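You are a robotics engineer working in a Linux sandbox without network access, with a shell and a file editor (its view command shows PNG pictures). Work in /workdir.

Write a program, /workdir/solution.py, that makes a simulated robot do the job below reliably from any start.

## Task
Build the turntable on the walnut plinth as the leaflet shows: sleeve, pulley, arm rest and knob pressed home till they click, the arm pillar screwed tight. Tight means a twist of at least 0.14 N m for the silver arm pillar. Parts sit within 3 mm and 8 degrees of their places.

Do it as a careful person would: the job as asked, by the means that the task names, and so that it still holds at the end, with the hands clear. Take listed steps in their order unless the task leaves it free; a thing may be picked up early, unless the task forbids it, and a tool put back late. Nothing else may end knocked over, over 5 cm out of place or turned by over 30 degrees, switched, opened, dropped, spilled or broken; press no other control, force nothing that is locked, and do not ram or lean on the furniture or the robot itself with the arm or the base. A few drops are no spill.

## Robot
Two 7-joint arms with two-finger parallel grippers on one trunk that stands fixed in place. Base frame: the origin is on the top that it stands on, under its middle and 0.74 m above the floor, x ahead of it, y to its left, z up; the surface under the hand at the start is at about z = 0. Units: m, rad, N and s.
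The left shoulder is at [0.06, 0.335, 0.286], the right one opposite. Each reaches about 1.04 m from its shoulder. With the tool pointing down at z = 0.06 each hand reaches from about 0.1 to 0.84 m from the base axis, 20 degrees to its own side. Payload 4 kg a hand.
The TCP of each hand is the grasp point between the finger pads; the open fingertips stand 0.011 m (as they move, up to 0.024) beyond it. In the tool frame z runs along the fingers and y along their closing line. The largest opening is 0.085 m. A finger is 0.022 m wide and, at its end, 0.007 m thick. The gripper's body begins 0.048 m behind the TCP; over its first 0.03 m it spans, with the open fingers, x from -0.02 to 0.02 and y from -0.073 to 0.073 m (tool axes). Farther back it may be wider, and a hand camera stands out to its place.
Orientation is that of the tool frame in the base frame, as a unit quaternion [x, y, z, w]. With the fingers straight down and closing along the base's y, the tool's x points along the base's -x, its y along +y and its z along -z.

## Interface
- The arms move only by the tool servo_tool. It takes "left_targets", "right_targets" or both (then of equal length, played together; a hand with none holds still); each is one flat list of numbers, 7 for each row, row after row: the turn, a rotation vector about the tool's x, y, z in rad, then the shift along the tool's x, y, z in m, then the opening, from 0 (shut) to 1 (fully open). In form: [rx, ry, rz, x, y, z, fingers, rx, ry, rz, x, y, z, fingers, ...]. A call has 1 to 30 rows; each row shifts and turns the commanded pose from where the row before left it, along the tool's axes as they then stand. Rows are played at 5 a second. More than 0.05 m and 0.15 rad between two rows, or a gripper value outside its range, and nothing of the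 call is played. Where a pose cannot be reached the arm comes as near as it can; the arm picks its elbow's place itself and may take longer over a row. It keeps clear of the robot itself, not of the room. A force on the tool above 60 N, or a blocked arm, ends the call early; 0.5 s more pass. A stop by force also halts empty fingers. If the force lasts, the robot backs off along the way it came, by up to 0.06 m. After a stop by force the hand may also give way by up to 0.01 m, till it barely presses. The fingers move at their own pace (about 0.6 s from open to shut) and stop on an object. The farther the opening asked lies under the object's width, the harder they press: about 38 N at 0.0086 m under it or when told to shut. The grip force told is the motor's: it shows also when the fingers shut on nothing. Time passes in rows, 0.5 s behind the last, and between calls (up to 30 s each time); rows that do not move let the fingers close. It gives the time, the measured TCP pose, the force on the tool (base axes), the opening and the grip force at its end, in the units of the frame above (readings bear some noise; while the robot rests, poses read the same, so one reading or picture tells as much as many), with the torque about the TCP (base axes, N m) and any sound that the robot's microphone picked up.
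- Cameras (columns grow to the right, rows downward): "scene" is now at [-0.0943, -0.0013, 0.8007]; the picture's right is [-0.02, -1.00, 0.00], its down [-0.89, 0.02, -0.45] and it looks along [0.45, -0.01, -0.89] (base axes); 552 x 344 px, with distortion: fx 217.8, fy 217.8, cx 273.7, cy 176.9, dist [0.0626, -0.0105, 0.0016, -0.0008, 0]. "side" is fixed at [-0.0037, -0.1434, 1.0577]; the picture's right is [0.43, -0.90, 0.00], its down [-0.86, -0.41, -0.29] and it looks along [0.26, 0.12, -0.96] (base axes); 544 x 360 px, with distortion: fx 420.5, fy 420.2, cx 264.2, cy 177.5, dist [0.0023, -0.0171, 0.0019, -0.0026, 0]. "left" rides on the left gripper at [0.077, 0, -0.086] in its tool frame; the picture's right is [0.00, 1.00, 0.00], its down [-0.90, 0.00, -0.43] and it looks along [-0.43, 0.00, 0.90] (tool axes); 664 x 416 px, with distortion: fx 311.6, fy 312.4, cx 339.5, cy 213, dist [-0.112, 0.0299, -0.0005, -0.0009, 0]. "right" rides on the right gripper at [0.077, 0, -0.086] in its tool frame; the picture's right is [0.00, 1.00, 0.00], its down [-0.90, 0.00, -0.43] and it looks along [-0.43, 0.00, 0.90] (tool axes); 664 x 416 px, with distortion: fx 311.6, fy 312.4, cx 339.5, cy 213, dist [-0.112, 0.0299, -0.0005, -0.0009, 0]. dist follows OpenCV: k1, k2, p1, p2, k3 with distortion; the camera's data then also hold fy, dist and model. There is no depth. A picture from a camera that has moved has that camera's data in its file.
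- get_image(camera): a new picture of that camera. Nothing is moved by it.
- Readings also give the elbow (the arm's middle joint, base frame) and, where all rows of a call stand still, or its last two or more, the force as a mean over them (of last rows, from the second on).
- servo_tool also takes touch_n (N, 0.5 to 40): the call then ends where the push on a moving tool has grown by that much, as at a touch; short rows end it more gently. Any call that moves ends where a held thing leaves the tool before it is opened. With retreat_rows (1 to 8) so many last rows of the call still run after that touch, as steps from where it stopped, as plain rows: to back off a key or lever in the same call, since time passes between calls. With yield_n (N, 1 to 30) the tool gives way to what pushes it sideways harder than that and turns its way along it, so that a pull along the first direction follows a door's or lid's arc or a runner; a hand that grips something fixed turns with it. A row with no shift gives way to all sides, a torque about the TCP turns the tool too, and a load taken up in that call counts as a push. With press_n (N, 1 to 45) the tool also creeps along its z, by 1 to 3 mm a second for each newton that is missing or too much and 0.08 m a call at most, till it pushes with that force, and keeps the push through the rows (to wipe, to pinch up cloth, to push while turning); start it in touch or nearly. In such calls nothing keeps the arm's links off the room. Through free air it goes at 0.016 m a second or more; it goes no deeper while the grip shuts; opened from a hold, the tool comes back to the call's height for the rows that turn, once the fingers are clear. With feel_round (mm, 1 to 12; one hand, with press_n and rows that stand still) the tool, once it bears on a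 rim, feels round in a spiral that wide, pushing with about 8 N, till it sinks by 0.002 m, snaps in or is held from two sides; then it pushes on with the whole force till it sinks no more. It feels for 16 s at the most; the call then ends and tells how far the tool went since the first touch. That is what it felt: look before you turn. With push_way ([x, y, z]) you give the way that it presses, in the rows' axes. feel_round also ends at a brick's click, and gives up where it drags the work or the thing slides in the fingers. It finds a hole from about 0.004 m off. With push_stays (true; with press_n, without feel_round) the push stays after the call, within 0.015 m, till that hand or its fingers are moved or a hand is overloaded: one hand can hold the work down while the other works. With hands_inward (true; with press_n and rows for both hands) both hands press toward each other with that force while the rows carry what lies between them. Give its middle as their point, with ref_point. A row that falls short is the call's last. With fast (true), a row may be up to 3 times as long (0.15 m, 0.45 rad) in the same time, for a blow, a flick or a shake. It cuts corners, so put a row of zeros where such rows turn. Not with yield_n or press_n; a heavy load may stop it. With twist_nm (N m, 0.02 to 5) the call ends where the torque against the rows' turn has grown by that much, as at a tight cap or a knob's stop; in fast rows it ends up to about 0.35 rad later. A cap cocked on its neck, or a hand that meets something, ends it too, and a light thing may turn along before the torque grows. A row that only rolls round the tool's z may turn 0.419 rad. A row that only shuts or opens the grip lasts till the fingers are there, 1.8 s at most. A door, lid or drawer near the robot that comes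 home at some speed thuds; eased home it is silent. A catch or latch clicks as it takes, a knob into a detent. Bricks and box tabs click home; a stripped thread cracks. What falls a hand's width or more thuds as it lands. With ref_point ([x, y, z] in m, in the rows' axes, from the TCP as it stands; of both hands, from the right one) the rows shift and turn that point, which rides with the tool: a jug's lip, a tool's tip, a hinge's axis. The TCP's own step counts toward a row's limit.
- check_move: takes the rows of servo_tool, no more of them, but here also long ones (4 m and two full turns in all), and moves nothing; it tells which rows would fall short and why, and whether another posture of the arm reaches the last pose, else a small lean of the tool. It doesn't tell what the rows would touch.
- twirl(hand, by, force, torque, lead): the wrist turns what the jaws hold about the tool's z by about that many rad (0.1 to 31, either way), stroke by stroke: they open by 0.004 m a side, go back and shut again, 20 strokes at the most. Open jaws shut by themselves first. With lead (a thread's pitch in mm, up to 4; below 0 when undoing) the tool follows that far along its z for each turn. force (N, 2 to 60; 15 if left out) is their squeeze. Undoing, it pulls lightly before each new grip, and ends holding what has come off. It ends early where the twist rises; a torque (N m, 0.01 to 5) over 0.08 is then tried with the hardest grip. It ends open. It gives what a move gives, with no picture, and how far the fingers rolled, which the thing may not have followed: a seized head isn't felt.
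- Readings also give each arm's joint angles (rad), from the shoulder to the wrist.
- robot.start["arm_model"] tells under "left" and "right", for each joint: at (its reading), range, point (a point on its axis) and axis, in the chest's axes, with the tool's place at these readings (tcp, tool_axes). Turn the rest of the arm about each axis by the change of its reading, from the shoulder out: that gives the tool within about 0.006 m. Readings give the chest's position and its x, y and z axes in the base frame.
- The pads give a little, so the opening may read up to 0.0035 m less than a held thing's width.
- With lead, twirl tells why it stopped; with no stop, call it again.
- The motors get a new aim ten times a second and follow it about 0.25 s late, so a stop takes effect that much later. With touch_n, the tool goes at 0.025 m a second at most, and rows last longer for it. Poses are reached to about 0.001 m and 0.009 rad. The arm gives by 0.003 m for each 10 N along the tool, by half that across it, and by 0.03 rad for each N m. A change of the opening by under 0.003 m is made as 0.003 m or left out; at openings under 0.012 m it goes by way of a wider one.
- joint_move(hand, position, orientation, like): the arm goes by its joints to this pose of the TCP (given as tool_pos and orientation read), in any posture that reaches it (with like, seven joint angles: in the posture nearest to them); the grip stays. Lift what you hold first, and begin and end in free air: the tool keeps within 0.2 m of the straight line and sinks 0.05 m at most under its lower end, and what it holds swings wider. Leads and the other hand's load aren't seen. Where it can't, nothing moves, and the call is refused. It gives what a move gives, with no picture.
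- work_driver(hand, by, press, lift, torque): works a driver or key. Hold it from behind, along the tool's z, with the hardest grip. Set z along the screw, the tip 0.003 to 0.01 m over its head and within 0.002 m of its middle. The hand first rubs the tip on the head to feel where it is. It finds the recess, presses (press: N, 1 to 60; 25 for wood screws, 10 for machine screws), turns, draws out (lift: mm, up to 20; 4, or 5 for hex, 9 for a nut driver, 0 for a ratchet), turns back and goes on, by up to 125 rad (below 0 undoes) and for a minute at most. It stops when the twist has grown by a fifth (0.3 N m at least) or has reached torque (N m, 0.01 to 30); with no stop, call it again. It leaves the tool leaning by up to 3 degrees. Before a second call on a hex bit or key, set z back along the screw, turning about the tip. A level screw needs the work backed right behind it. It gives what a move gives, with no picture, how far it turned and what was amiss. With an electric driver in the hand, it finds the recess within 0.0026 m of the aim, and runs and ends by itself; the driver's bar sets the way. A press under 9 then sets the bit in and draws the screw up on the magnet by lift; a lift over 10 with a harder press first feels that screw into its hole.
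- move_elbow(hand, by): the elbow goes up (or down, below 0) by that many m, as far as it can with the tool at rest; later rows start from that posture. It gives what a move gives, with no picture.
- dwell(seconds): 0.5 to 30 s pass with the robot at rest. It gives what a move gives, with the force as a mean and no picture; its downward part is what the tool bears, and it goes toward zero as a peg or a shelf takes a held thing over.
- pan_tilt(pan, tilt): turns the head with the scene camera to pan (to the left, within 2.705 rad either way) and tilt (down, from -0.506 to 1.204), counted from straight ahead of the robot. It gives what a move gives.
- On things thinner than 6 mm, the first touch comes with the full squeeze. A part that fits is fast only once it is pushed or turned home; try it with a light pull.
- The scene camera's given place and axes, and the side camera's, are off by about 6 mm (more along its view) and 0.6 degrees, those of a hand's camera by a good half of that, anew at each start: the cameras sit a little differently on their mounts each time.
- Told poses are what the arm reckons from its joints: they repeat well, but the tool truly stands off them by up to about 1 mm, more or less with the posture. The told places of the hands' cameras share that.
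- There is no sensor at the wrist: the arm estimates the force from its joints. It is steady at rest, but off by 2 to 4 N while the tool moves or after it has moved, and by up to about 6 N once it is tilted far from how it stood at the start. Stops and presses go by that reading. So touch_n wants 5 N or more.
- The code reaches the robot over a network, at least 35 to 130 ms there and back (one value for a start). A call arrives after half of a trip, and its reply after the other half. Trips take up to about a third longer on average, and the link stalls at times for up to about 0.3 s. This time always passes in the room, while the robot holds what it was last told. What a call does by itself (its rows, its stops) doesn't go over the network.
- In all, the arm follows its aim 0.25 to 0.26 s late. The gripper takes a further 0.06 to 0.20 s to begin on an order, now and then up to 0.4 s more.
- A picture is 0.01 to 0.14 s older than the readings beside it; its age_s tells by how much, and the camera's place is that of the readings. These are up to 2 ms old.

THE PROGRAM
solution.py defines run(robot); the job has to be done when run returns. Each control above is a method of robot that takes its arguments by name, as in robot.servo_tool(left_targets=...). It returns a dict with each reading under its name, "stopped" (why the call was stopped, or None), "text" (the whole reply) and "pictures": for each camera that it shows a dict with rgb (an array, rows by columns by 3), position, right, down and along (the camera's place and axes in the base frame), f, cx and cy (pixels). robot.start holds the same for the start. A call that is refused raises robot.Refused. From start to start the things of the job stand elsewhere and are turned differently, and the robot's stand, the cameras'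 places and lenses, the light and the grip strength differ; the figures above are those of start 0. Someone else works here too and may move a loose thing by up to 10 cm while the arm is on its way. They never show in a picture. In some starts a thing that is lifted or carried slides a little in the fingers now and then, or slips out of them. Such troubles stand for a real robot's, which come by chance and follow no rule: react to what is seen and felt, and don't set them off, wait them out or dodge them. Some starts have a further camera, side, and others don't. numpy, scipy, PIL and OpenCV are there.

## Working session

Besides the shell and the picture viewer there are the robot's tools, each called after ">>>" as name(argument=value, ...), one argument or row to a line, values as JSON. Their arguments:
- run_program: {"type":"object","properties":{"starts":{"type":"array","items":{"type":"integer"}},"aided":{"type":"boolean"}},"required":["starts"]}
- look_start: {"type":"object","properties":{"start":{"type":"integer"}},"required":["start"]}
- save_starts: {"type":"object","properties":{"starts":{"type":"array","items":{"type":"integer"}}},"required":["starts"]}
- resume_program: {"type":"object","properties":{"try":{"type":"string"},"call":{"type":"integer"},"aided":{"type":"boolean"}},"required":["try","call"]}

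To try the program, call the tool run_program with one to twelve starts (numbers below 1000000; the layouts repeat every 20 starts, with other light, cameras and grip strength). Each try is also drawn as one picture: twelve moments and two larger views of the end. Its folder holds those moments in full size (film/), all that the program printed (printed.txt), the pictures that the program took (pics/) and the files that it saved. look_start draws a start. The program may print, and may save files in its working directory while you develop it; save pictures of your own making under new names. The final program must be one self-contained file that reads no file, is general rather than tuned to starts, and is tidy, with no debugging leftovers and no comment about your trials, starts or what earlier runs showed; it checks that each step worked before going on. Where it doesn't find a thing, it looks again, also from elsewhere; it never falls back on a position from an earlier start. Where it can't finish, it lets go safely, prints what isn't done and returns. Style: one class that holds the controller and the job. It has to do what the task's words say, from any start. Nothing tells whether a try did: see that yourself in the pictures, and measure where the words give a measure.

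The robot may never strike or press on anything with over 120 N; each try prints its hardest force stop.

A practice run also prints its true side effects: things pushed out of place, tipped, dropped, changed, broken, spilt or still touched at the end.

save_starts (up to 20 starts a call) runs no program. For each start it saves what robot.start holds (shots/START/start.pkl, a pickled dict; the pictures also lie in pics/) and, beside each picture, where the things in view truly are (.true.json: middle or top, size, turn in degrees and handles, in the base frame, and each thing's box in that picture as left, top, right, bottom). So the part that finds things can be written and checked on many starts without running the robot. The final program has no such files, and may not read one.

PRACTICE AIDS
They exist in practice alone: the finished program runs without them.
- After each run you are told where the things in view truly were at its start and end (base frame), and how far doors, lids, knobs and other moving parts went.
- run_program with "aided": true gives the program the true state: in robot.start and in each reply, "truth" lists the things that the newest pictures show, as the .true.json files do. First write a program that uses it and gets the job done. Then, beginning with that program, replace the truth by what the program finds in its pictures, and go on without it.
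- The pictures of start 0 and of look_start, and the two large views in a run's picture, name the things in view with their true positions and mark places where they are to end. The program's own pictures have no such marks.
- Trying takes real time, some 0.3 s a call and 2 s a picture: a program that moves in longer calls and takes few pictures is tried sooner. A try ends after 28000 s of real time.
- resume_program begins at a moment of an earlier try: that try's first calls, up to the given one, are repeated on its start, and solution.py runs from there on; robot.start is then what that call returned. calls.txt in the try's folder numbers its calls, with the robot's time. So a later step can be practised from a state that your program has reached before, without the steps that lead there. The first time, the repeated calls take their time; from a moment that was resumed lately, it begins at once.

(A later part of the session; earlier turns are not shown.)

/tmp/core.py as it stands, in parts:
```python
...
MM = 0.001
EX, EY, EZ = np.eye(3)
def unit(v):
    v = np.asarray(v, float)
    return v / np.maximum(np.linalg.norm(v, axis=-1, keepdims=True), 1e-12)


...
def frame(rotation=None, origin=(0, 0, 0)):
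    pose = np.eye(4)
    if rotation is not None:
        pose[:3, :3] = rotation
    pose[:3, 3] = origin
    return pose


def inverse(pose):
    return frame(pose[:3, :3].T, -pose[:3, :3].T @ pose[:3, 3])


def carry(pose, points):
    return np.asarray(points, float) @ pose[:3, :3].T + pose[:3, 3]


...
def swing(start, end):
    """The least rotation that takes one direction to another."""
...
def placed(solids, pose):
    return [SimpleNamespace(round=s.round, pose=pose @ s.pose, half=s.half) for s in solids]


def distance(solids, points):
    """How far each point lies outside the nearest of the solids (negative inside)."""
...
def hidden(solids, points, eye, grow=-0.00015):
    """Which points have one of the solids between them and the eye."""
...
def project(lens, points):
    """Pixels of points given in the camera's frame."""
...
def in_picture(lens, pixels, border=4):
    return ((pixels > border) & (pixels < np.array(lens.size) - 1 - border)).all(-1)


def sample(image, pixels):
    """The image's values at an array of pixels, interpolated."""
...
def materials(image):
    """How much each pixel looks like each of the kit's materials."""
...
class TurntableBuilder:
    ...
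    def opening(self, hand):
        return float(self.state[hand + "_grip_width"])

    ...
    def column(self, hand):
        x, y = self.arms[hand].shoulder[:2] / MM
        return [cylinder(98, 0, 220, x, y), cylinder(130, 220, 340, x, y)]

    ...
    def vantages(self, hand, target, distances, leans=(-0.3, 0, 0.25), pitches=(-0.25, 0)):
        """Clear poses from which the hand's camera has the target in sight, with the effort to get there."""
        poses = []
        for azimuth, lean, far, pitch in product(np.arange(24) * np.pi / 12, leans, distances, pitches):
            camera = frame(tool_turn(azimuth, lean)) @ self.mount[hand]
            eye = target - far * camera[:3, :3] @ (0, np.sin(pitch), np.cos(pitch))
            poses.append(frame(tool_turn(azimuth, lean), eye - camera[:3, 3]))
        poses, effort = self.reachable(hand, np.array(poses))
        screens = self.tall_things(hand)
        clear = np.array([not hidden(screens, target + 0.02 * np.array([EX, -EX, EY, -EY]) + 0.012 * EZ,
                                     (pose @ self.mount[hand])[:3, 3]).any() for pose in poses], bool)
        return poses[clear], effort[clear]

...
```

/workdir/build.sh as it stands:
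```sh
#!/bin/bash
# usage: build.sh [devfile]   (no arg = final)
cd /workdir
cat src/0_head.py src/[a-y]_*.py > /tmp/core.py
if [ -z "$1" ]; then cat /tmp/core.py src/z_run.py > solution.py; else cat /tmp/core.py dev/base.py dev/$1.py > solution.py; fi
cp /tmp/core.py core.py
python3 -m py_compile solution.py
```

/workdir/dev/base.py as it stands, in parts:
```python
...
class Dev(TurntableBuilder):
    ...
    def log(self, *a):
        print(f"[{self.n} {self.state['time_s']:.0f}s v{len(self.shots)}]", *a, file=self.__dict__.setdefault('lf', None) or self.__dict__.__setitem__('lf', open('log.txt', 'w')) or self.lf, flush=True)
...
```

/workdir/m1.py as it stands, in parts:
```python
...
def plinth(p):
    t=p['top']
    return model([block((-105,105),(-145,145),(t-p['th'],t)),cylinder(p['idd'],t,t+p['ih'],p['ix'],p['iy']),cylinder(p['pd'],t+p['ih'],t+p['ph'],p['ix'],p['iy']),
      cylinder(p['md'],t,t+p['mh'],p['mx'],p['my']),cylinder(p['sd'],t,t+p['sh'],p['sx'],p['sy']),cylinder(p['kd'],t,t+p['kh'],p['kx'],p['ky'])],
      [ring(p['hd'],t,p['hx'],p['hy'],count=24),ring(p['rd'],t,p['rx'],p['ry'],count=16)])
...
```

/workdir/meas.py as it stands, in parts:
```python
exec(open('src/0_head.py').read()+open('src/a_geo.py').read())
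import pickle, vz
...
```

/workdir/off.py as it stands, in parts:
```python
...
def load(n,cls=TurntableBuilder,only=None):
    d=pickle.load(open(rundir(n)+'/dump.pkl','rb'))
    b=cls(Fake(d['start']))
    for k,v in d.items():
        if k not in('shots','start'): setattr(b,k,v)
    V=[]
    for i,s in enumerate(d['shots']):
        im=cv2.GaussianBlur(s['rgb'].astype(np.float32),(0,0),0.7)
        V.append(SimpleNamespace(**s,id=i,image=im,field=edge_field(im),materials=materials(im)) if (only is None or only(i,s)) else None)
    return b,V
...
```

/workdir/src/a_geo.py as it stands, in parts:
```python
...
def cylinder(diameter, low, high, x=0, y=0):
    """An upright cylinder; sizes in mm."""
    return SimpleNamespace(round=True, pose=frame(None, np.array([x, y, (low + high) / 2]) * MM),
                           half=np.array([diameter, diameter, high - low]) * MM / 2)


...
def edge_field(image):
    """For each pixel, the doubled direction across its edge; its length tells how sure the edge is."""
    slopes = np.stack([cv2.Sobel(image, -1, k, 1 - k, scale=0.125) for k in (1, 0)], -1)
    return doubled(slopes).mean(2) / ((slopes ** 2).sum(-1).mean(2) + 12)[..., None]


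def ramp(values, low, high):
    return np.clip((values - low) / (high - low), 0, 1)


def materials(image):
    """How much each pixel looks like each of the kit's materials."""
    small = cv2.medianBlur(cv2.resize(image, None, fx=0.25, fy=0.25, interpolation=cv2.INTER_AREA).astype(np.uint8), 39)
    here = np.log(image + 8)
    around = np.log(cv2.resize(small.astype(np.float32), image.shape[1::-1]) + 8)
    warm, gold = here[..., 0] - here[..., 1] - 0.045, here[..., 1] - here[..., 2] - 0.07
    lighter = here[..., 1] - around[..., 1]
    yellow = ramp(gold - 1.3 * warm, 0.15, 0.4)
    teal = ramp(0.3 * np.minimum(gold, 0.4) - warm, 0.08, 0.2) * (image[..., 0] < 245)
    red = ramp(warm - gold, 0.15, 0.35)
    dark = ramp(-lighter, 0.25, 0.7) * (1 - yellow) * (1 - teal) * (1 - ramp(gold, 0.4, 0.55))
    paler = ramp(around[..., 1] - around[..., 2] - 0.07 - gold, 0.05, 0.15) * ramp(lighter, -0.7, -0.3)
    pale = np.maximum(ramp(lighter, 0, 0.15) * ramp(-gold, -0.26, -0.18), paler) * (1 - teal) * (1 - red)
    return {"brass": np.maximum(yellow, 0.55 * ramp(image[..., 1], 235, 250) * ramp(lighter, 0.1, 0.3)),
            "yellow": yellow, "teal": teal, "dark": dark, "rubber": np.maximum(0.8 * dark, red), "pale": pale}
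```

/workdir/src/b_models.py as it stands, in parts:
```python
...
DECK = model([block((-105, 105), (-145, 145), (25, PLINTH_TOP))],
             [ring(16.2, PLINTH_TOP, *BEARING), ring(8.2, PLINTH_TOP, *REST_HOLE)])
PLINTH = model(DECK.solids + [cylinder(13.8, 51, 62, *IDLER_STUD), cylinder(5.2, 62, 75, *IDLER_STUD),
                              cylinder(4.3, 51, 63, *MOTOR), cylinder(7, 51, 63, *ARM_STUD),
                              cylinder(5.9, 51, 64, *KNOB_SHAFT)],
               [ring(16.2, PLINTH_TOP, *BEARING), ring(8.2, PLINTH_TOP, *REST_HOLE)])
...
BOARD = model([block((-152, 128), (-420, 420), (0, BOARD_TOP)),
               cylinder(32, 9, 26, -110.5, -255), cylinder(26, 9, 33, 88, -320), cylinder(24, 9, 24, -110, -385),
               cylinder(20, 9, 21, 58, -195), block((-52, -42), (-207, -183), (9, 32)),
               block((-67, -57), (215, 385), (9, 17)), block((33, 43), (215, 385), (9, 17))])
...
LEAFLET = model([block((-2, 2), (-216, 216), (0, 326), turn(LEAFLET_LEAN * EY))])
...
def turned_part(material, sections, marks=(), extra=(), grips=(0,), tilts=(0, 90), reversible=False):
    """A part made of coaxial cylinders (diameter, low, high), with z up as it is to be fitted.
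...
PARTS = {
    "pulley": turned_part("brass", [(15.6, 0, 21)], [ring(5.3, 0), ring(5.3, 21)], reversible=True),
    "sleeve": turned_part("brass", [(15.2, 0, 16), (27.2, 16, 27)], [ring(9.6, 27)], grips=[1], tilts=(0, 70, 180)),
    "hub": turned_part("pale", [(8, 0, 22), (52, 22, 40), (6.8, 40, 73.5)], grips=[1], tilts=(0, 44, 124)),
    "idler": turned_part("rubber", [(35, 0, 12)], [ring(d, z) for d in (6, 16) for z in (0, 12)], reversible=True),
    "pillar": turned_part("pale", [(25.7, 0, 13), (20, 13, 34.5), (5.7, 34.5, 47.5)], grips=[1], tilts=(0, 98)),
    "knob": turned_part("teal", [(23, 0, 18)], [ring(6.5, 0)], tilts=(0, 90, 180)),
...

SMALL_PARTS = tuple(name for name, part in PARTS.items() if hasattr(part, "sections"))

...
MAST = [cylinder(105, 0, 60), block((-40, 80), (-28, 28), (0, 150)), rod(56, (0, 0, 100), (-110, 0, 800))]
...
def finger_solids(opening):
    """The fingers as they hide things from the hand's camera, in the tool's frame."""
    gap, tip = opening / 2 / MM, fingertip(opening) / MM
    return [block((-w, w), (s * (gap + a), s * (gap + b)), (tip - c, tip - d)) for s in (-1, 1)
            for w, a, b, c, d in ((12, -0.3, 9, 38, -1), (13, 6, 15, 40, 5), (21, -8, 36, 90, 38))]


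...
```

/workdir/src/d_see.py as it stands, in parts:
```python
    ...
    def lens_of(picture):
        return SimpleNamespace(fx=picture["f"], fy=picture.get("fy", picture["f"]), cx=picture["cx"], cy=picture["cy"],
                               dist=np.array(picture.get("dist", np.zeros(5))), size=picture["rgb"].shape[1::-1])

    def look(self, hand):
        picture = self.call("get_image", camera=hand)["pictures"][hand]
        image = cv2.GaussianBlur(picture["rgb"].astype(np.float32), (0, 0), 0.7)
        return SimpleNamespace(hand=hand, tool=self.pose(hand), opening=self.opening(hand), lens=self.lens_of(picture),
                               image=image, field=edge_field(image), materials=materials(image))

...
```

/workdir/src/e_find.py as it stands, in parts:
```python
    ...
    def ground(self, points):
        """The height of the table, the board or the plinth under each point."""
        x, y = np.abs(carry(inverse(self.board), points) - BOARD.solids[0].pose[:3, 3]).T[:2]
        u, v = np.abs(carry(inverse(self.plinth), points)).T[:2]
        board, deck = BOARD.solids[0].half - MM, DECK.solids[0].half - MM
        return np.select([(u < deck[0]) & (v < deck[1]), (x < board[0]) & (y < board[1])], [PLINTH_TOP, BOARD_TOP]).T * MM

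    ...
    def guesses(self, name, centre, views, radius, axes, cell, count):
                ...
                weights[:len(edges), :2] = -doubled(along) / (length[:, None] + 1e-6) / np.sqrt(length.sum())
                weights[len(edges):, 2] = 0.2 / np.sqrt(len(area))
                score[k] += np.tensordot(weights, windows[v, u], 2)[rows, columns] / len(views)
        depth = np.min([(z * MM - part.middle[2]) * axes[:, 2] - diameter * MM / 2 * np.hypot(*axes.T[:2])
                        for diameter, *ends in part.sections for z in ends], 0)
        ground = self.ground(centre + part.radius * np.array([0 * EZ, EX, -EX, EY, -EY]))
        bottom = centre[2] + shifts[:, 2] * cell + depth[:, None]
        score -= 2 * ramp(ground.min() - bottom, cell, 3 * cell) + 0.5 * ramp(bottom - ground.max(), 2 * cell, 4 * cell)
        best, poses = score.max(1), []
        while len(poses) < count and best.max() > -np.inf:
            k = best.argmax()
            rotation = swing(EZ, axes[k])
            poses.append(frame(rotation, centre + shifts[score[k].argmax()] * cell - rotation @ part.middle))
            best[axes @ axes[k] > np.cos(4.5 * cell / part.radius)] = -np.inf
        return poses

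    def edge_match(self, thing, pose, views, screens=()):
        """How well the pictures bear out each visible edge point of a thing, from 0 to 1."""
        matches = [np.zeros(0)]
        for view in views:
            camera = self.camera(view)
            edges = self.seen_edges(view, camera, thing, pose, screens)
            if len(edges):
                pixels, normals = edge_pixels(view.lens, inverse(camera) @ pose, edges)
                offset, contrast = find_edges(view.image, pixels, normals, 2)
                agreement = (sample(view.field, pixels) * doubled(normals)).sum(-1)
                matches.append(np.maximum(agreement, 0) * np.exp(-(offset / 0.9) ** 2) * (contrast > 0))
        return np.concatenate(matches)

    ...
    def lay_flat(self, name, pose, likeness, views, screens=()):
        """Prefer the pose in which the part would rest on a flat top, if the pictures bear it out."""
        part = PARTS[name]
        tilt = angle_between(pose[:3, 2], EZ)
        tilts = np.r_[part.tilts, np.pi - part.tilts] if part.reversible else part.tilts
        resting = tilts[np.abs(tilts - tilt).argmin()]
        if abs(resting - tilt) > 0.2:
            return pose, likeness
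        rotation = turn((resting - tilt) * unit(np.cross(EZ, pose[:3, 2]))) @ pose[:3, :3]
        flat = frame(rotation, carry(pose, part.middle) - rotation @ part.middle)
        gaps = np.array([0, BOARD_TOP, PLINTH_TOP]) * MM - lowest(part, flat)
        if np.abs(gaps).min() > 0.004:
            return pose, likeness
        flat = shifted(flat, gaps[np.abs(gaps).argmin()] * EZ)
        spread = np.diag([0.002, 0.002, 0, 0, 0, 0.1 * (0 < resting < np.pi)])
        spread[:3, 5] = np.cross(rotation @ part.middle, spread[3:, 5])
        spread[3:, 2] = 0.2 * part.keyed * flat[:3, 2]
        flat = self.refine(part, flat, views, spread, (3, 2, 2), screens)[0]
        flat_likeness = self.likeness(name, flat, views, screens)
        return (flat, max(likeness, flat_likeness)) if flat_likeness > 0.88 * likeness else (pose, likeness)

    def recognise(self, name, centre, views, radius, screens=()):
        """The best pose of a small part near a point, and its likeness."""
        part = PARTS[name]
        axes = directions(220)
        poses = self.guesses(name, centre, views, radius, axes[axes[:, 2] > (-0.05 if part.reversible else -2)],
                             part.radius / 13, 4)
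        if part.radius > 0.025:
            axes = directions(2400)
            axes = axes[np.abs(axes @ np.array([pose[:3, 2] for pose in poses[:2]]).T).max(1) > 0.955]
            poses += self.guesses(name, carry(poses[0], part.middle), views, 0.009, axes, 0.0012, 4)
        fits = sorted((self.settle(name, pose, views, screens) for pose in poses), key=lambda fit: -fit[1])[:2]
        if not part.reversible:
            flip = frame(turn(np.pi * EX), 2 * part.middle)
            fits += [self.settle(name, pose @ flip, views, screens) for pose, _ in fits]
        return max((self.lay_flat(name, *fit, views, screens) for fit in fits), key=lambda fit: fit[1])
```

View /workdir/v/a.png

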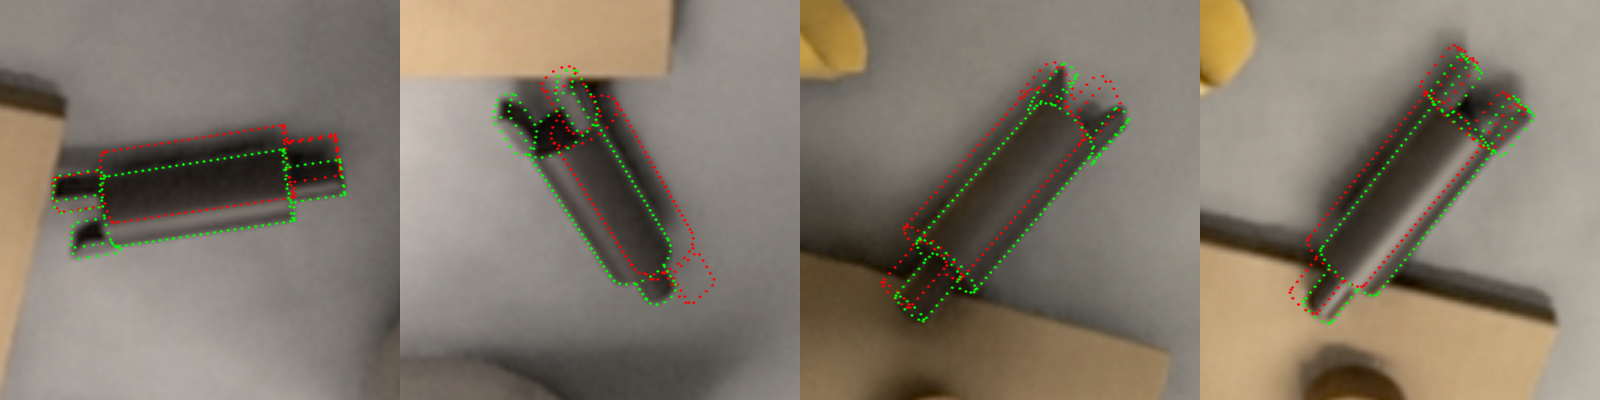

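```bash
cd /workdir && python3 - <<'EOF'
s=open('src/e_find.py').read()
a=s.index('        best, poses = score.max(1), []'); e=s.index('    def edge_match')
s=s[:a]+'''        poses = []
        while len(poses) < count:
            k, at = np.unravel_index(score.argmax(), score.shape)
            rotation = swing(EZ, axes[k])
            poses.append(frame(rotation, centre + shifts[at] * cell - rotation @ part.middle))
            score[np.ix_(axes @ axes[k] > np.cos(4.5 * cell / part.radius),
                         np.linalg.norm(shifts - shifts[at], axis=1) < 3.2)] = -np.inf
        return poses

'''+s[e:]
s=s.replace("views, 0.009, axes, 0.0012, 4)","views, 0.01, axes, 0.0012, 8)")
s=s.replace('''        return (flat, max(likeness, flat_likeness)) if flat_likeness > 0.88 * likeness else (pose, likeness)''','''        enough = 0.6 if gaps[np.abs(gaps).argmin()] > 0.001 else 0.85
        return (flat, max(likeness, flat_likeness)) if flat_likeness > enough * likeness else (pose, likeness)''')
s+='''
    # ------------------------------------------------------------ finding the parts

    def screens(self, without=()):
        """What may hide a part."""
        solids = MAST + self.column("left") + self.column("right") + placed(DECK.solids, self.plinth)
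        solids += placed(LEAFLET.solids, self.leaflet) + placed(BOARD.solids[1:4], self.board)
        for name, pose in self.where.items():
            if name not in without:
                solids += placed(PARTS[name].solids[:3], pose)
        return solids

    def shows(self, view, points, screens, border=6):
        """The pixels of the points in a view, and whether it shows them."""
        camera = self.camera(view)
        local = carry(inverse(camera), points)
        pixels = project(view.lens, local)
        seen = in_picture(view.lens, pixels, border) & (local[:, 2] > 0.05) & (np.linalg.norm(local, axis=1) < 0.55)
        seen[seen] = ~hidden(placed(finger_solids(view.opening), view.tool) + screens, points[seen], camera[:3, 3], 0.001)
        return pixels, seen

    def best_views(self, views, point, screens, most=4):
        """The few views that show a point from nearest by and from the most different sides."""
        around = point + 0.012 * np.array([EX, -EX, EY, -EY]) + 0.008 * EZ
        views = [view for view in views if self.shows(view, around, screens)[1].sum() >= 3]
        rays, chosen = np.array([self.camera(view)[:3, 3] - point for view in views]), []
        while len(chosen) < min(most, len(views)):
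            cost = np.linalg.norm(rays, axis=1) + 0.1 * sum(np.exp(12 * (unit(rays) @ unit(rays[k]) - 1)) for k in chosen)
            cost[chosen] = np.inf
            chosen.append(int(cost.argmin()))
        return [views[k] for k in chosen]

    def chart(self, views, heights):
        """A grid over the table at these heights, and how much each node looks like each material in the views."""
        xs, ys = np.arange(-0.42, 0.39, GRID), np.arange(-0.68, 0.68, GRID)
        feet = carry(self.board, np.stack(np.meshgrid(xs, ys, 0, indexing="ij"), -1).reshape(-1, 3))
        feet[:, 2] = self.ground(feet)
        nodes = feet + np.multiply.outer(heights, EZ)[:, None]
        names, screens = list(views[0].materials), self.screens(self.where)
        count, total, squares = np.zeros(len(feet)), *np.zeros((2, len(names), len(heights), len(feet)), np.float32)
        for view in views:
            seen = self.shows(view, feet + 0.012 * EZ, screens)[1]
            pixels = project(view.lens, carry(inverse(self.camera(view)), nodes[:, seen]))
            values = np.array([sample(view.materials[name], pixels) for name in names])
            count[seen] += 1
            total[..., seen] += values
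            squares[..., seen] += values ** 2
        mean = total / np.maximum(count, 1)
        sure = (mean - 0.6 * np.sqrt(np.maximum(squares / np.maximum(count, 1) - mean ** 2, 0))) * (count >= 2)
        shape = (len(heights), len(xs), len(ys))
        return nodes.reshape(*shape, 3), dict(zip(names, np.maximum(sure, 0).astype(np.float32).reshape(-1, *shape)))

    def spots(self, name, nodes, chart, count):
        """The places where the chart shows a blob of a part's material and size, with their strengths."""
        part = PARTS[name]
        width = max(s[0] for s in part.sections) * MM / GRID
        blobs = np.array([cv2.GaussianBlur(level, (0, 0), 0.25 * width) - 0.8 * cv2.GaussianBlur(level, (0, 0), 0.5 * width + 3)
                          for level in chart[part.material]])
        rows, columns = np.nonzero(blobs.max(0) > 0.05)
        points, strength = nodes[blobs.argmax(0)[rows, columns], rows, columns], blobs.max(0)[rows, columns]
        strength[distance(self.screens(SMALL_PARTS) + self.clutter_core, points) < 0.003] = 0
        spots = []
        while len(spots) < count and strength.max(initial=0) > 0:
            spots.append((points[strength.argmax()], strength.max()))
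            strength[np.linalg.norm((points - spots[-1][0])[:, :2], axis=1) < 0.6 * part.radius + 0.006] = 0
        return spots
'''
open('src/e_find.py','w').write(s)
s=open('src/b_models.py').read()
s=s.replace('SMALL_PARTS = ','GRID = 0.004\nSMALL_PARTS = ')
open('src/b_models.py','w').write(s)
EOF
./build.sh survey; cat > t2.py <<'EOF'
from off import *
R=[(7,s) for s in (21,23,25,26,27,28,30)]+[(6,20)]+[(8,s) for s in (31,32,33,34,35,36,37,38,39,29,22,24)]
t0=time.time(); ims=[]
for r in R:
    b,V=load(r,only=lambda i,s:s['tag'] in('cal','survey')); V=[v for v in V if v]; T=V[-1].truth; b.clutter_core=[]
    nodes,ch=b.chart(V,np.array([0.006,0.014,0.022,0.031,0.04]))
    out=[]
    for n in SMALL_PARTS:
        sp=b.spots(n,nodes,ch,15); c=np.array(T[n]['centre'])
        d=[np.linalg.norm((p-c)[:2]) for p,_ in sp]; k=int(np.argmin(d)) if d else -1
        out.append(f"{n[:3]} {k}:{d[k]*1e3:.0f},{(sp[k][0]-c)[2]*1e3:.0f}({sp[k][1]:.2f})" if d else n+' none')
    print(r[1],' '.join(out))
    if r[1] in (37,22,34): ims.append(np.vstack([np.dstack([ch[a].max(0)[:,:230],ch[c].max(0)[:,:230],ch[d].max(0)[:,:230]]) for a,c,d in(('teal','brass','dark'),('pale','pale','yellow'))]))
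cv2.imwrite('v/a.png',cv2.resize(np.hstack(ims)*255,None,fx=2,fy=2)); print(time.time()-t0)
EOF
python3 t2.py
```

```text
21 pul 6:1,-2(0.63) sle 3:5,0(0.58) hub 3:5,3(0.55) idl 0:1,0(0.67) pil 12:116,-27(0.60) kno 0:2,2(0.77) res 4:12,3(0.71) cou 0:1,0(0.75) ada 0:10,1(0.56) wei 0:1,0(0.72)
23 pul 12:3,-2(0.58) sle 2:67,9(0.64) hub 0:2,3(0.69) idl 0:1,2(0.63) pil 0:48,-2(0.68) kno 0:2,5(0.77) res 3:63,23(0.73) cou 1:3,0(0.72) ada 0:1,1(0.71) wei 0:1,0(0.69)
25 pul 8:6,-2(0.63) sle 0:61,0(0.64) hub 9:8,3(0.54) idl 0:1,0(0.66) pil 2:115,-27(0.67) kno 0:3,-6(0.76) res 4:22,-2(0.72) cou 2:1,0(0.62) ada 0:1,1(0.61) wei 0:3,0(0.72)
26 pul 5:4,-2(0.64) sle 3:2,0(0.62) hub 2:8,-6(0.57) idl 0:1,0(0.62) pil 2:171,-2(0.62) kno 0:1,5(0.79) res 7:75,32(0.72) cou 1:2,0(0.69) ada 0:3,1(0.68) wei 0:3,-8(0.70)
27 pul 14:108,-11(0.58) sle 5:5,8(0.55) hub 0:4,-6(0.60) idl 0:2,0(0.65) pil 14:1,7(0.59) kno 0:2,13(0.41) res 3:111,23(0.75) cou 9:90,0(0.55) ada 0:1,1(0.73) wei 0:2,0(0.72)
28 pul 6:5,-2(0.64) sle 7:170,-8(0.54) hub 0:11,2(0.60) idl 0:2,0(0.66) pil 0:81,-10(0.73) kno 0:2,5(0.77) res 9:66,-2(0.70) cou 8:3,0(0.56) ada 0:2,1(0.72) wei 1:10,-8(0.62)
30 pul 1:2,-2(0.77) sle 3:3,2(0.62) hub 0:1,3(0.64) idl 0:1,0(0.65) pil 8:116,-27(0.60) kno 0:2,2(0.74) res 2:63,6(0.72) cou 1:140,-1(0.66) ada 0:0,1(0.71) wei 0:4,0(0.72)
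20 pul 5:3,-2(0.60) sle 8:142,-8(0.50) hub 2:5,3(0.58) idl 0:2,0(0.62) pil 5:116,-19(0.63) kno 0:5,-3(0.65) res 13:4,-2(0.62) cou 5:70,0(0.53) ada 0:2,1(0.73) wei 3:12,-8(0.60)
31 pul 7:76,7(0.66) sle 6:3,8(0.57) hub 4:8,3(0.57) idl 0:2,0(0.62) pil 3:115,-27(0.62) kno 0:3,5(0.77) res 9:19,-11(0.67) cou 1:2,0(0.68) ada 0:6,1(0.58) wei 12:10,-8(0.46)
32 pul 1:2,-2(0.79) sle 1:53,9(0.70) hub 9:121,-42(0.52) idl 0:2,0(0.63) pil 3:116,-27(0.65) kno 0:3,5(0.77) res 3:22,-2(0.73) cou 1:172,8(0.73) ada 0:2,1(0.71) wei 3:9,-8(0.56)
33 pul 1:2,-2(0.75) sle 12:249,-17(0.50) hub 1:5,2(0.62) idl 0:1,0(0.66) pil 12:116,-27(0.62) kno 0:1,-3(0.67) res 9:16,-2(0.72) cou 12:193,-1(0.51) ada 0:1,1(0.71) wei 0:4,-8(0.72)
34 pul 2:3,-2(0.74) sle 9:1,0(0.52) hub 3:4,3(0.59) idl 0:2,0(0.66) pil 8:113,-2(0.61) kno 0:2,5(0.74) res 2:113,32(0.76) cou 9:78,8(0.54) ada 0:4,1(0.73) wei 0:4,-8(0.72)
35 pul 7:2,6(0.68) sle 12:142,-17(0.50) hub 8:61,-17(0.48) idl 0:3,8(0.61) pil 6:124,-27(0.60) kno 0:2,-3(0.69) res 2:21,-2(0.75) cou 7:2,0(0.58) ada 0:3,-6(0.73) wei 0:5,-8(0.71)
36 pul 1:169,7(0.72) sle 7:212,-8(0.53) hub 2:8,-7(0.57) idl 0:1,8(0.68) pil 8:107,7(0.60) kno 0:2,5(0.78) res 9:119,6(0.72) cou 1:1,0(0.63) ada 0:3,1(0.64) wei 1:1,-8(0.67)
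37 pul 13:61,19(0.59) sle 5:2,0(0.58) hub 6:3,3(0.53) idl 0:1,0(0.65) pil 1:116,-27(0.66) kno 0:1,5(0.78) res 10:6,-2(0.67) cou 12:3,0(0.55) ada 0:3,1(0.66) wei 1:2,0(0.65)
38 pul 0:2,-2(0.81) sle 0:65,1(0.59) hub 6:6,3(0.53) idl 0:3,0(0.63) pil 9:198,-11(0.58) kno 0:1,5(0.78) res 2:21,-2(0.75) cou 1:5,0(0.62) ada 13:5,0(0.46) wei 0:1,0(0.72)
39 pul 3:3,-2(0.68) sle 1:114,-17(0.70) hub 7:53,-17(0.55) idl 0:3,3(0.66) pil 11:116,-27(0.59) kno 0:3,5(0.66) res 5:13,-4(0.73) cou 0:3,0(0.72) ada 0:4,1(0.64) wei 0:6,-8(0.70)
29 pul 7:2,-2(0.65) sle 8:82,-17(0.54) hub 4:6,-6(0.60) idl 0:1,8(0.66) pil 13:166,-27(0.61) kno 0:2,-3(0.71) res 7:12,1(0.70) cou 2:4,0(0.61) ada 0:1,1(0.71) wei 0:4,-8(0.72)
22 pul 2:4,-2(0.75) sle 6:3,2(0.57) hub 5:4,3(0.54) idl 0:2,8(0.62) pil 8:110,7(0.62) kno 0:1,5(0.78) res 3:10,-2(0.73) cou 4:2,8(0.66) ada 0:3,1(0.74) wei 0:8,-8(0.64)
24 pul 1:2,6(0.80) sle 3:0,0(0.60) hub 6:6,3(0.55) idl 0:4,0(0.63) pil 13:111,7(0.57) kno 0:2,0(0.79) res 7:14,14(0.68) cou 3:2,-7(0.62) ada 0:3,1(0.62) wei 0:2,0(0.70)
35.23078227043152[ WARN:0@35.504] global loadsave.cpp:1063 imwrite_ Unsupported depth image for selected encoder is fallbacked to CV_8U.
```

View /workdir/v/a.png

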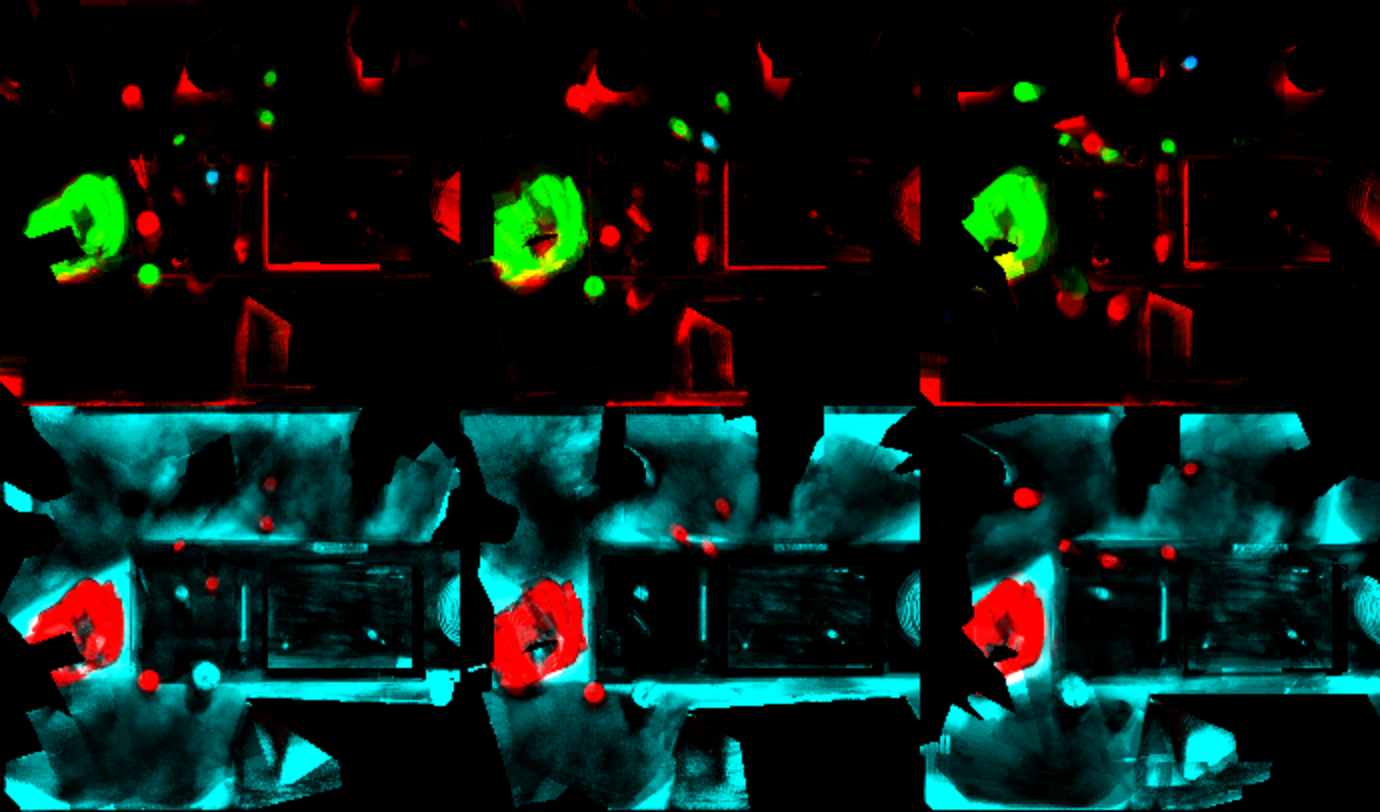

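```bash
cd /workdir && python3 - <<'EOF'
s=open('src/a_geo.py').read()
a=s.index('def materials')
s=s[:a]+'''def materials(image, field):
    """How much each pixel looks like each of the kit's materials."""
    small = cv2.medianBlur(cv2.resize(image, None, fx=0.25, fy=0.25, interpolation=cv2.INTER_AREA).astype(np.uint8), 39)
    here = np.log(image + 8)
    lighter = here[..., 1] - np.log(cv2.resize(small[..., 1].astype(np.float32), image.shape[1::-1]) + 8)
    warm, gold = here[..., 0] - here[..., 1], here[..., 1] - here[..., 2]
    grey = (np.abs(warm - 0.04) < 0.09) & (np.abs(gold - 0.06) < 0.11) & (image[..., 1] > 80) & (image[..., 0] < 240)
    warm, gold = (hue - (np.percentile(hue[grey], 40) if grey.mean() > 0.02 else 0.05) for hue in (warm, gold))
    yellow = ramp(gold - 1.3 * warm, 0.15, 0.4) * ramp(warm + (image[..., 0] > 245), 0, 0.1)
    teal = ramp(0.3 * np.minimum(gold, 0.4) - warm, 0.08, 0.2) * (image[..., 0] < 245)
    red = ramp(warm - gold, 0.15, 0.35)
    plain = (1 - yellow) * (1 - teal) * (1 - ramp(gold, 0.4, 0.55))
    dark = ramp(-lighter, 0.25, 0.7) * plain
    glare = 0.6 * ramp(image[..., 1], 235, 250) * ramp(lighter, 0.05, 0.25)
    cream = ramp(warm + gold, 0.05, 0.11) * ramp(-gold, -0.25, -0.18) * ramp(lighter, -0.6, -0.25) * (1 - red)
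    steel = ramp(cv2.GaussianBlur(np.hypot(*field.transpose(2, 0, 1)), (0, 0), 2.5), 0.1, 0.45) * plain * (1 - 0.5 * dark)
    return {"brass": np.maximum(yellow, glare), "yellow": yellow, "teal": teal, "dark": dark, "steel": steel,
            "rubber": np.maximum(0.7 * dark, red), "cream": np.maximum(cream, glare)}
'''
open('src/a_geo.py','w').write(s)
s=open('src/b_models.py').read()
s=s.replace('"hub": turned_part("pale"','"hub": turned_part("cream"').replace('"pillar": turned_part("pale"','"pillar": turned_part("steel"')
open('src/b_models.py','w').write(s)
s=open('src/d_see.py').read()
s=s.replace('''        return SimpleNamespace(hand=hand, tool=self.pose(hand), opening=self.opening(hand), lens=self.lens_of(picture),
                               image=image, field=edge_field(image), materials=materials(image))''','''        field = edge_field(image)
        return SimpleNamespace(hand=hand, tool=self.pose(hand), opening=self.opening(hand), lens=self.lens_of(picture),
                               image=image, field=field, materials=materials(image, field))''')
open('src/d_see.py','w').write(s)
s=open('off.py').read()
s=s.replace("materials=materials(im))","materials=materials(im,edge_field(im)))")
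open('off.py','w').write(s)

s=open('src/e_find.py').read()
s=s.replace('''        strength[distance(self.screens(SMALL_PARTS) + self.clutter_core, points) < 0.003] = 0
''','''        strength *= ramp(distance(self.screens([name]), points), 0.001, 0.008)
        strength *= 0.4 + 0.6 * ramp(distance(self.clutter, points), -0.006, 0.006)
        strength *= distance(self.clutter, points) > -0.012
''')
s=s.replace('''xs, ys = np.arange(-0.42, 0.39, GRID), np.arange(-0.68, 0.68, GRID)''','''xs, ys = np.arange(-0.40, 0.37, GRID), np.arange(-0.67, 0.67, GRID)''')
s=s.replace("placed(PARTS[name].solids[:3], pose)","placed(PARTS[name].solids if name != \"platter\" else [cylinder(180, 0, 9)], pose)")
s=s.replace("self.column(\"right\") + placed(DECK.solids, self.plinth)","self.column(\"right\") + placed(PLINTH.solids, self.plinth)")
s+='''
    def find_cloth(self, views):
        """Stand cylinders over the garment on the table: the space that every view shows as part of it."""
        masks = []
        for view in views:
            yellow = cv2.morphologyEx((view.materials["yellow"] > 0.5).astype(np.uint8), cv2.MORPH_OPEN, np.ones((5, 5)))
            mask = np.zeros(yellow.shape, np.float32)
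            for contour in cv2.findContours(yellow, cv2.RETR_EXTERNAL, cv2.CHAIN_APPROX_SIMPLE)[0]:
                cv2.drawContours(mask, [contour], 0, 1, cv2.FILLED)
            masks.append(np.maximum(mask, view.materials["rubber"] * cv2.dilate(mask, np.ones((31, 31)))))
        feet = self.feet()
        screens, self.clutter, below = self.screens(self.where), [], True
        for height in np.arange(0.01, 0.1, 0.02):
            nodes = (feet + height * EZ).reshape(-1, 3)
            inside, outside = np.zeros((2, len(nodes)))
            for view, mask in zip(views, masks):
                pixels, seen = self.shows(view, nodes, screens)
                inside[seen] += sample(mask, pixels[seen]) > 0.5
                outside[seen] += sample(mask, pixels[seen]) <= 0.5
            full = ((inside > 0) & (outside <= 0.2 * inside)).reshape(feet.shape[:2]) & below
            depth = cv2.distanceTransform(cv2.morphologyEx(full.astype(np.uint8), cv2.MORPH_CLOSE, np.ones((3, 3))), cv2.DIST_L2, 5)
            if below is True:
                labels = cv2.connectedComponents((depth > 2.5).astype(np.uint8))[1]
                depth *= np.isin(labels, labels[depth > 7.5]) & (labels > 0)
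            left, below = depth > 2.5, np.zeros_like(full)
            for _ in range(8):
                at = np.unravel_index((depth * left).argmax(), depth.shape)
                if not left[at]:
                    break
                self.clutter.append(cylinder(2 * depth[at] * GRID / MM, 0, height / MM + 10, *feet[at][:2] / MM))
                gap = np.linalg.norm(feet - feet[at], axis=-1) / GRID
                left &= gap + 0.6 * depth > depth[at] + 1
                below |= gap < depth[at]
'''
s=s.replace('''    def chart(self''','''    def feet(self):
        """A grid of points on the table and what stands on it."""
        xs, ys = np.arange(-0.40, 0.37, GRID), np.arange(-0.67, 0.67, GRID)
        feet = carry(self.board, np.stack(np.meshgrid(xs, ys, 0, indexing="ij"), -1).reshape(-1, 3))
        return np.c_[feet[:, :2], self.ground(feet)].reshape(len(xs), len(ys), 3)

    def chart(self''')
s=s.replace('''        xs, ys = np.arange(-0.40, 0.37, GRID), np.arange(-0.67, 0.67, GRID)
        feet = carry(self.board, np.stack(np.meshgrid(xs, ys, 0, indexing="ij"), -1).reshape(-1, 3))
        feet[:, 2] = self.ground(feet)
        nodes''','''        feet = self.feet()
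        shape, feet = (len(heights), *feet.shape[:2]), feet.reshape(-1, 3)
        nodes''').replace("        shape = (len(heights), len(xs), len(ys))\n","")
open('src/e_find.py','w').write(s)
EOF
./build.sh survey; cat > t2.py <<'EOF'
from off import *
R=[(7,s) for s in (21,23,25,26,27,28,30)]+[(6,20)]+[(8,s) for s in (31,32,33,34,35,36,37,38,39,29,22,24)]
t0=time.time(); ims=[]
for r in R:
    b,V=load(r,only=lambda i,s:s['tag'] in('cal','survey')); V=[v for v in V if v]; T=V[-1].truth
    b.where={'tonearm':b.plinth@frame(None,(0.058,-0.195,0.021)),'platter':b.plinth@frame(None,(-0.012,0.3,0.017))}
    b.find_cloth(V)
    nodes,ch=b.chart(V,np.array([0.006,0.014,0.022,0.031,0.04]))
    out=[]
    for n in SMALL_PARTS:
        sp=b.spots(n,nodes,ch,25); c=np.array(T[n]['centre'])
        d=np.array([np.linalg.norm((p-c)[:2]) for p,_ in sp]); k=int(np.argmax(d<0.022)) if d.min()<0.022 else d.argmin()
        out.append(f"{n[:3]} {k}:{d[k]*1e3:.0f},{(sp[k][0]-c)[2]*1e3:.0f}")
    print(r[1],len(b.clutter),round(max([2*c.half[2] for c in b.clutter]+[0]),2),' '.join(out))
    if r[1] in (37,22,34):
        cl=np.max([(distance(b.clutter,b.feet()+h*EZ)<0)*(h+0.02)*8 for h in np.arange(0.005,0.11,0.01)],0)
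        ch['cl']=cl[None]
        ims.append(np.vstack([np.dstack([ch[a].max(0)[:,:230],ch[c].max(0)[:,:230],ch[d].max(0)[:,:230]]) for a,c,d in(('cl','cream','yellow'),('steel','steel','steel'))]))
cv2.imwrite('v/a.png',cv2.resize(np.hstack(ims)*255,None,fx=2,fy=2).astype(np.uint8)); print(time.time()-t0)
EOF
python3 t2.py
```

```text
21 40 0.1 pul 4:4,-2 sle 2:4,0 hub 0:5,-6 idl 0:3,0 pil 0:6,-18 kno 0:0,2 res 0:22,-5 cou 0:1,0 ada 0:8,1 wei 0:1,-8
23 40 0.1 pul 8:2,-2 sle 5:3,8 hub 0:0,3 idl 0:2,2 pil 6:3,7 kno 0:2,5 res 11:18,-2 cou 1:3,0 ada 0:3,1 wei 0:1,0
25 40 0.1 pul 6:2,-2 sle 5:3,8 hub 2:10,-6 idl 0:2,0 pil 11:7,-18 kno 0:2,2 res 4:21,-2 cou 1:3,0 ada 0:2,1 wei 0:3,0
26 40 0.1 pul 6:4,-2 sle 2:0,0 hub 0:3,-6 idl 0:2,8 pil 13:6,-18 kno 0:1,5 res 14:15,-2 cou 1:1,0 ada 0:3,1 wei 0:2,-8
27 40 0.1 pul 12:4,6 sle 5:3,8 hub 0:2,3 idl 0:1,0 pil 5:6,-10 kno 0:3,13 res 19:14,6 cou 14:2,0 ada 0:2,1 wei 0:4,-8
28 40 0.1 pul 2:1,-2 sle 14:2,8 hub 0:4,-7 idl 0:3,0 pil 1:2,7 kno 0:3,5 res 18:10,-11 cou 4:2,0 ada 0:2,1 wei 1:12,-8
30 0 0 pul 0:1,-2 sle 3:3,2 hub 2:5,3 idl 0:1,0 pil 1:3,7 kno 0:3,2 res 11:22,-2 cou 1:230,-1 ada 0:2,1 wei 0:3,0
20 40 0.1 pul 14:4,-2 sle 9:3,8 hub 2:5,3 idl 0:1,0 pil 5:2,7 kno 0:4,5 res 0:21,-2 cou 17:4,0 ada 0:4,1 wei 3:11,-8
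31 35 0.1 pul 5:76,7 sle 3:3,0 hub 0:1,-6 idl 0:3,0 pil 1:7,-18 kno 0:2,5 res 7:17,-11 cou 0:2,0 ada 0:6,1 wei 6:8,-8
32 39 0.1 pul 0:2,-2 sle 12:1,0 hub 14:14,1 idl 0:2,0 pil 4:6,-18 kno 0:3,5 res 1:20,-2 cou 11:2,0 ada 0:0,1 wei 3:10,-8
33 37 0.1 pul 1:3,-2 sle 16:2,0 hub 0:3,2 idl 0:2,0 pil 2:7,-18 kno 0:3,5 res 4:20,-2 cou 10:1,0 ada 0:1,1 wei 0:3,-8
34 30 0.1 pul 2:2,-2 sle 5:3,0 hub 0:1,3 idl 0:2,8 pil 1:3,7 kno 0:1,5 res 11:16,-2 cou 10:3,8 ada 0:4,1 wei 0:2,-8
35 27 0.08 pul 7:1,6 sle 10:2,8 hub 0:7,-1 idl 0:3,8 pil 1:3,7 kno 0:3,-3 res 14:15,-2 cou 4:1,0 ada 0:1,-6 wei 0:6,-8
36 31 0.1 pul 11:163,7 sle 13:5,-8 hub 0:5,2 idl 0:3,8 pil 8:6,-10 kno 0:0,5 res 22:115,-2 cou 1:2,0 ada 0:2,1 wei 1:1,-8
37 40 0.1 pul 16:6,-6 sle 1:2,0 hub 0:2,3 idl 0:1,8 pil 0:6,-10 kno 0:2,5 res 10:4,6 cou 7:1,0 ada 0:2,1 wei 1:1,0
38 40 0.1 pul 0:0,-2 sle 10:1,0 hub 0:2,3 idl 0:2,0 pil 1:8,-18 kno 0:2,5 res 1:19,-2 cou 1:3,0 ada 2:4,0 wei 0:2,0
39 40 0.1 pul 10:7,-2 sle 9:4,8 hub 0:4,8 idl 0:2,3 pil 0:2,7 kno 0:3,5 res 2:22,-4 cou 1:1,0 ada 0:3,1 wei 0:6,-8
29 32 0.1 pul 5:3,-2 sle 10:2,17 hub 1:4,-6 idl 0:1,8 pil 4:6,-10 kno 0:1,-3 res 3:13,-7 cou 2:3,0 ada 0:2,1 wei 0:6,-8
22 35 0.1 pul 2:3,-2 sle 4:5,2 hub 0:4,3 idl 0:4,8 pil 12:3,7 kno 0:3,-3 res 1:12,-2 cou 3:2,0 ada 0:1,1 wei 1:9,-8
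24 40 0.1 pul 0:2,6 sle 0:2,0 hub 0:2,-6 idl 0:2,0 pil 0:2,7 kno 0:3,0 res 7:11,-2 cou 3:1,-7 ada 0:2,1 wei 0:3,-8
153.09351205825806
```

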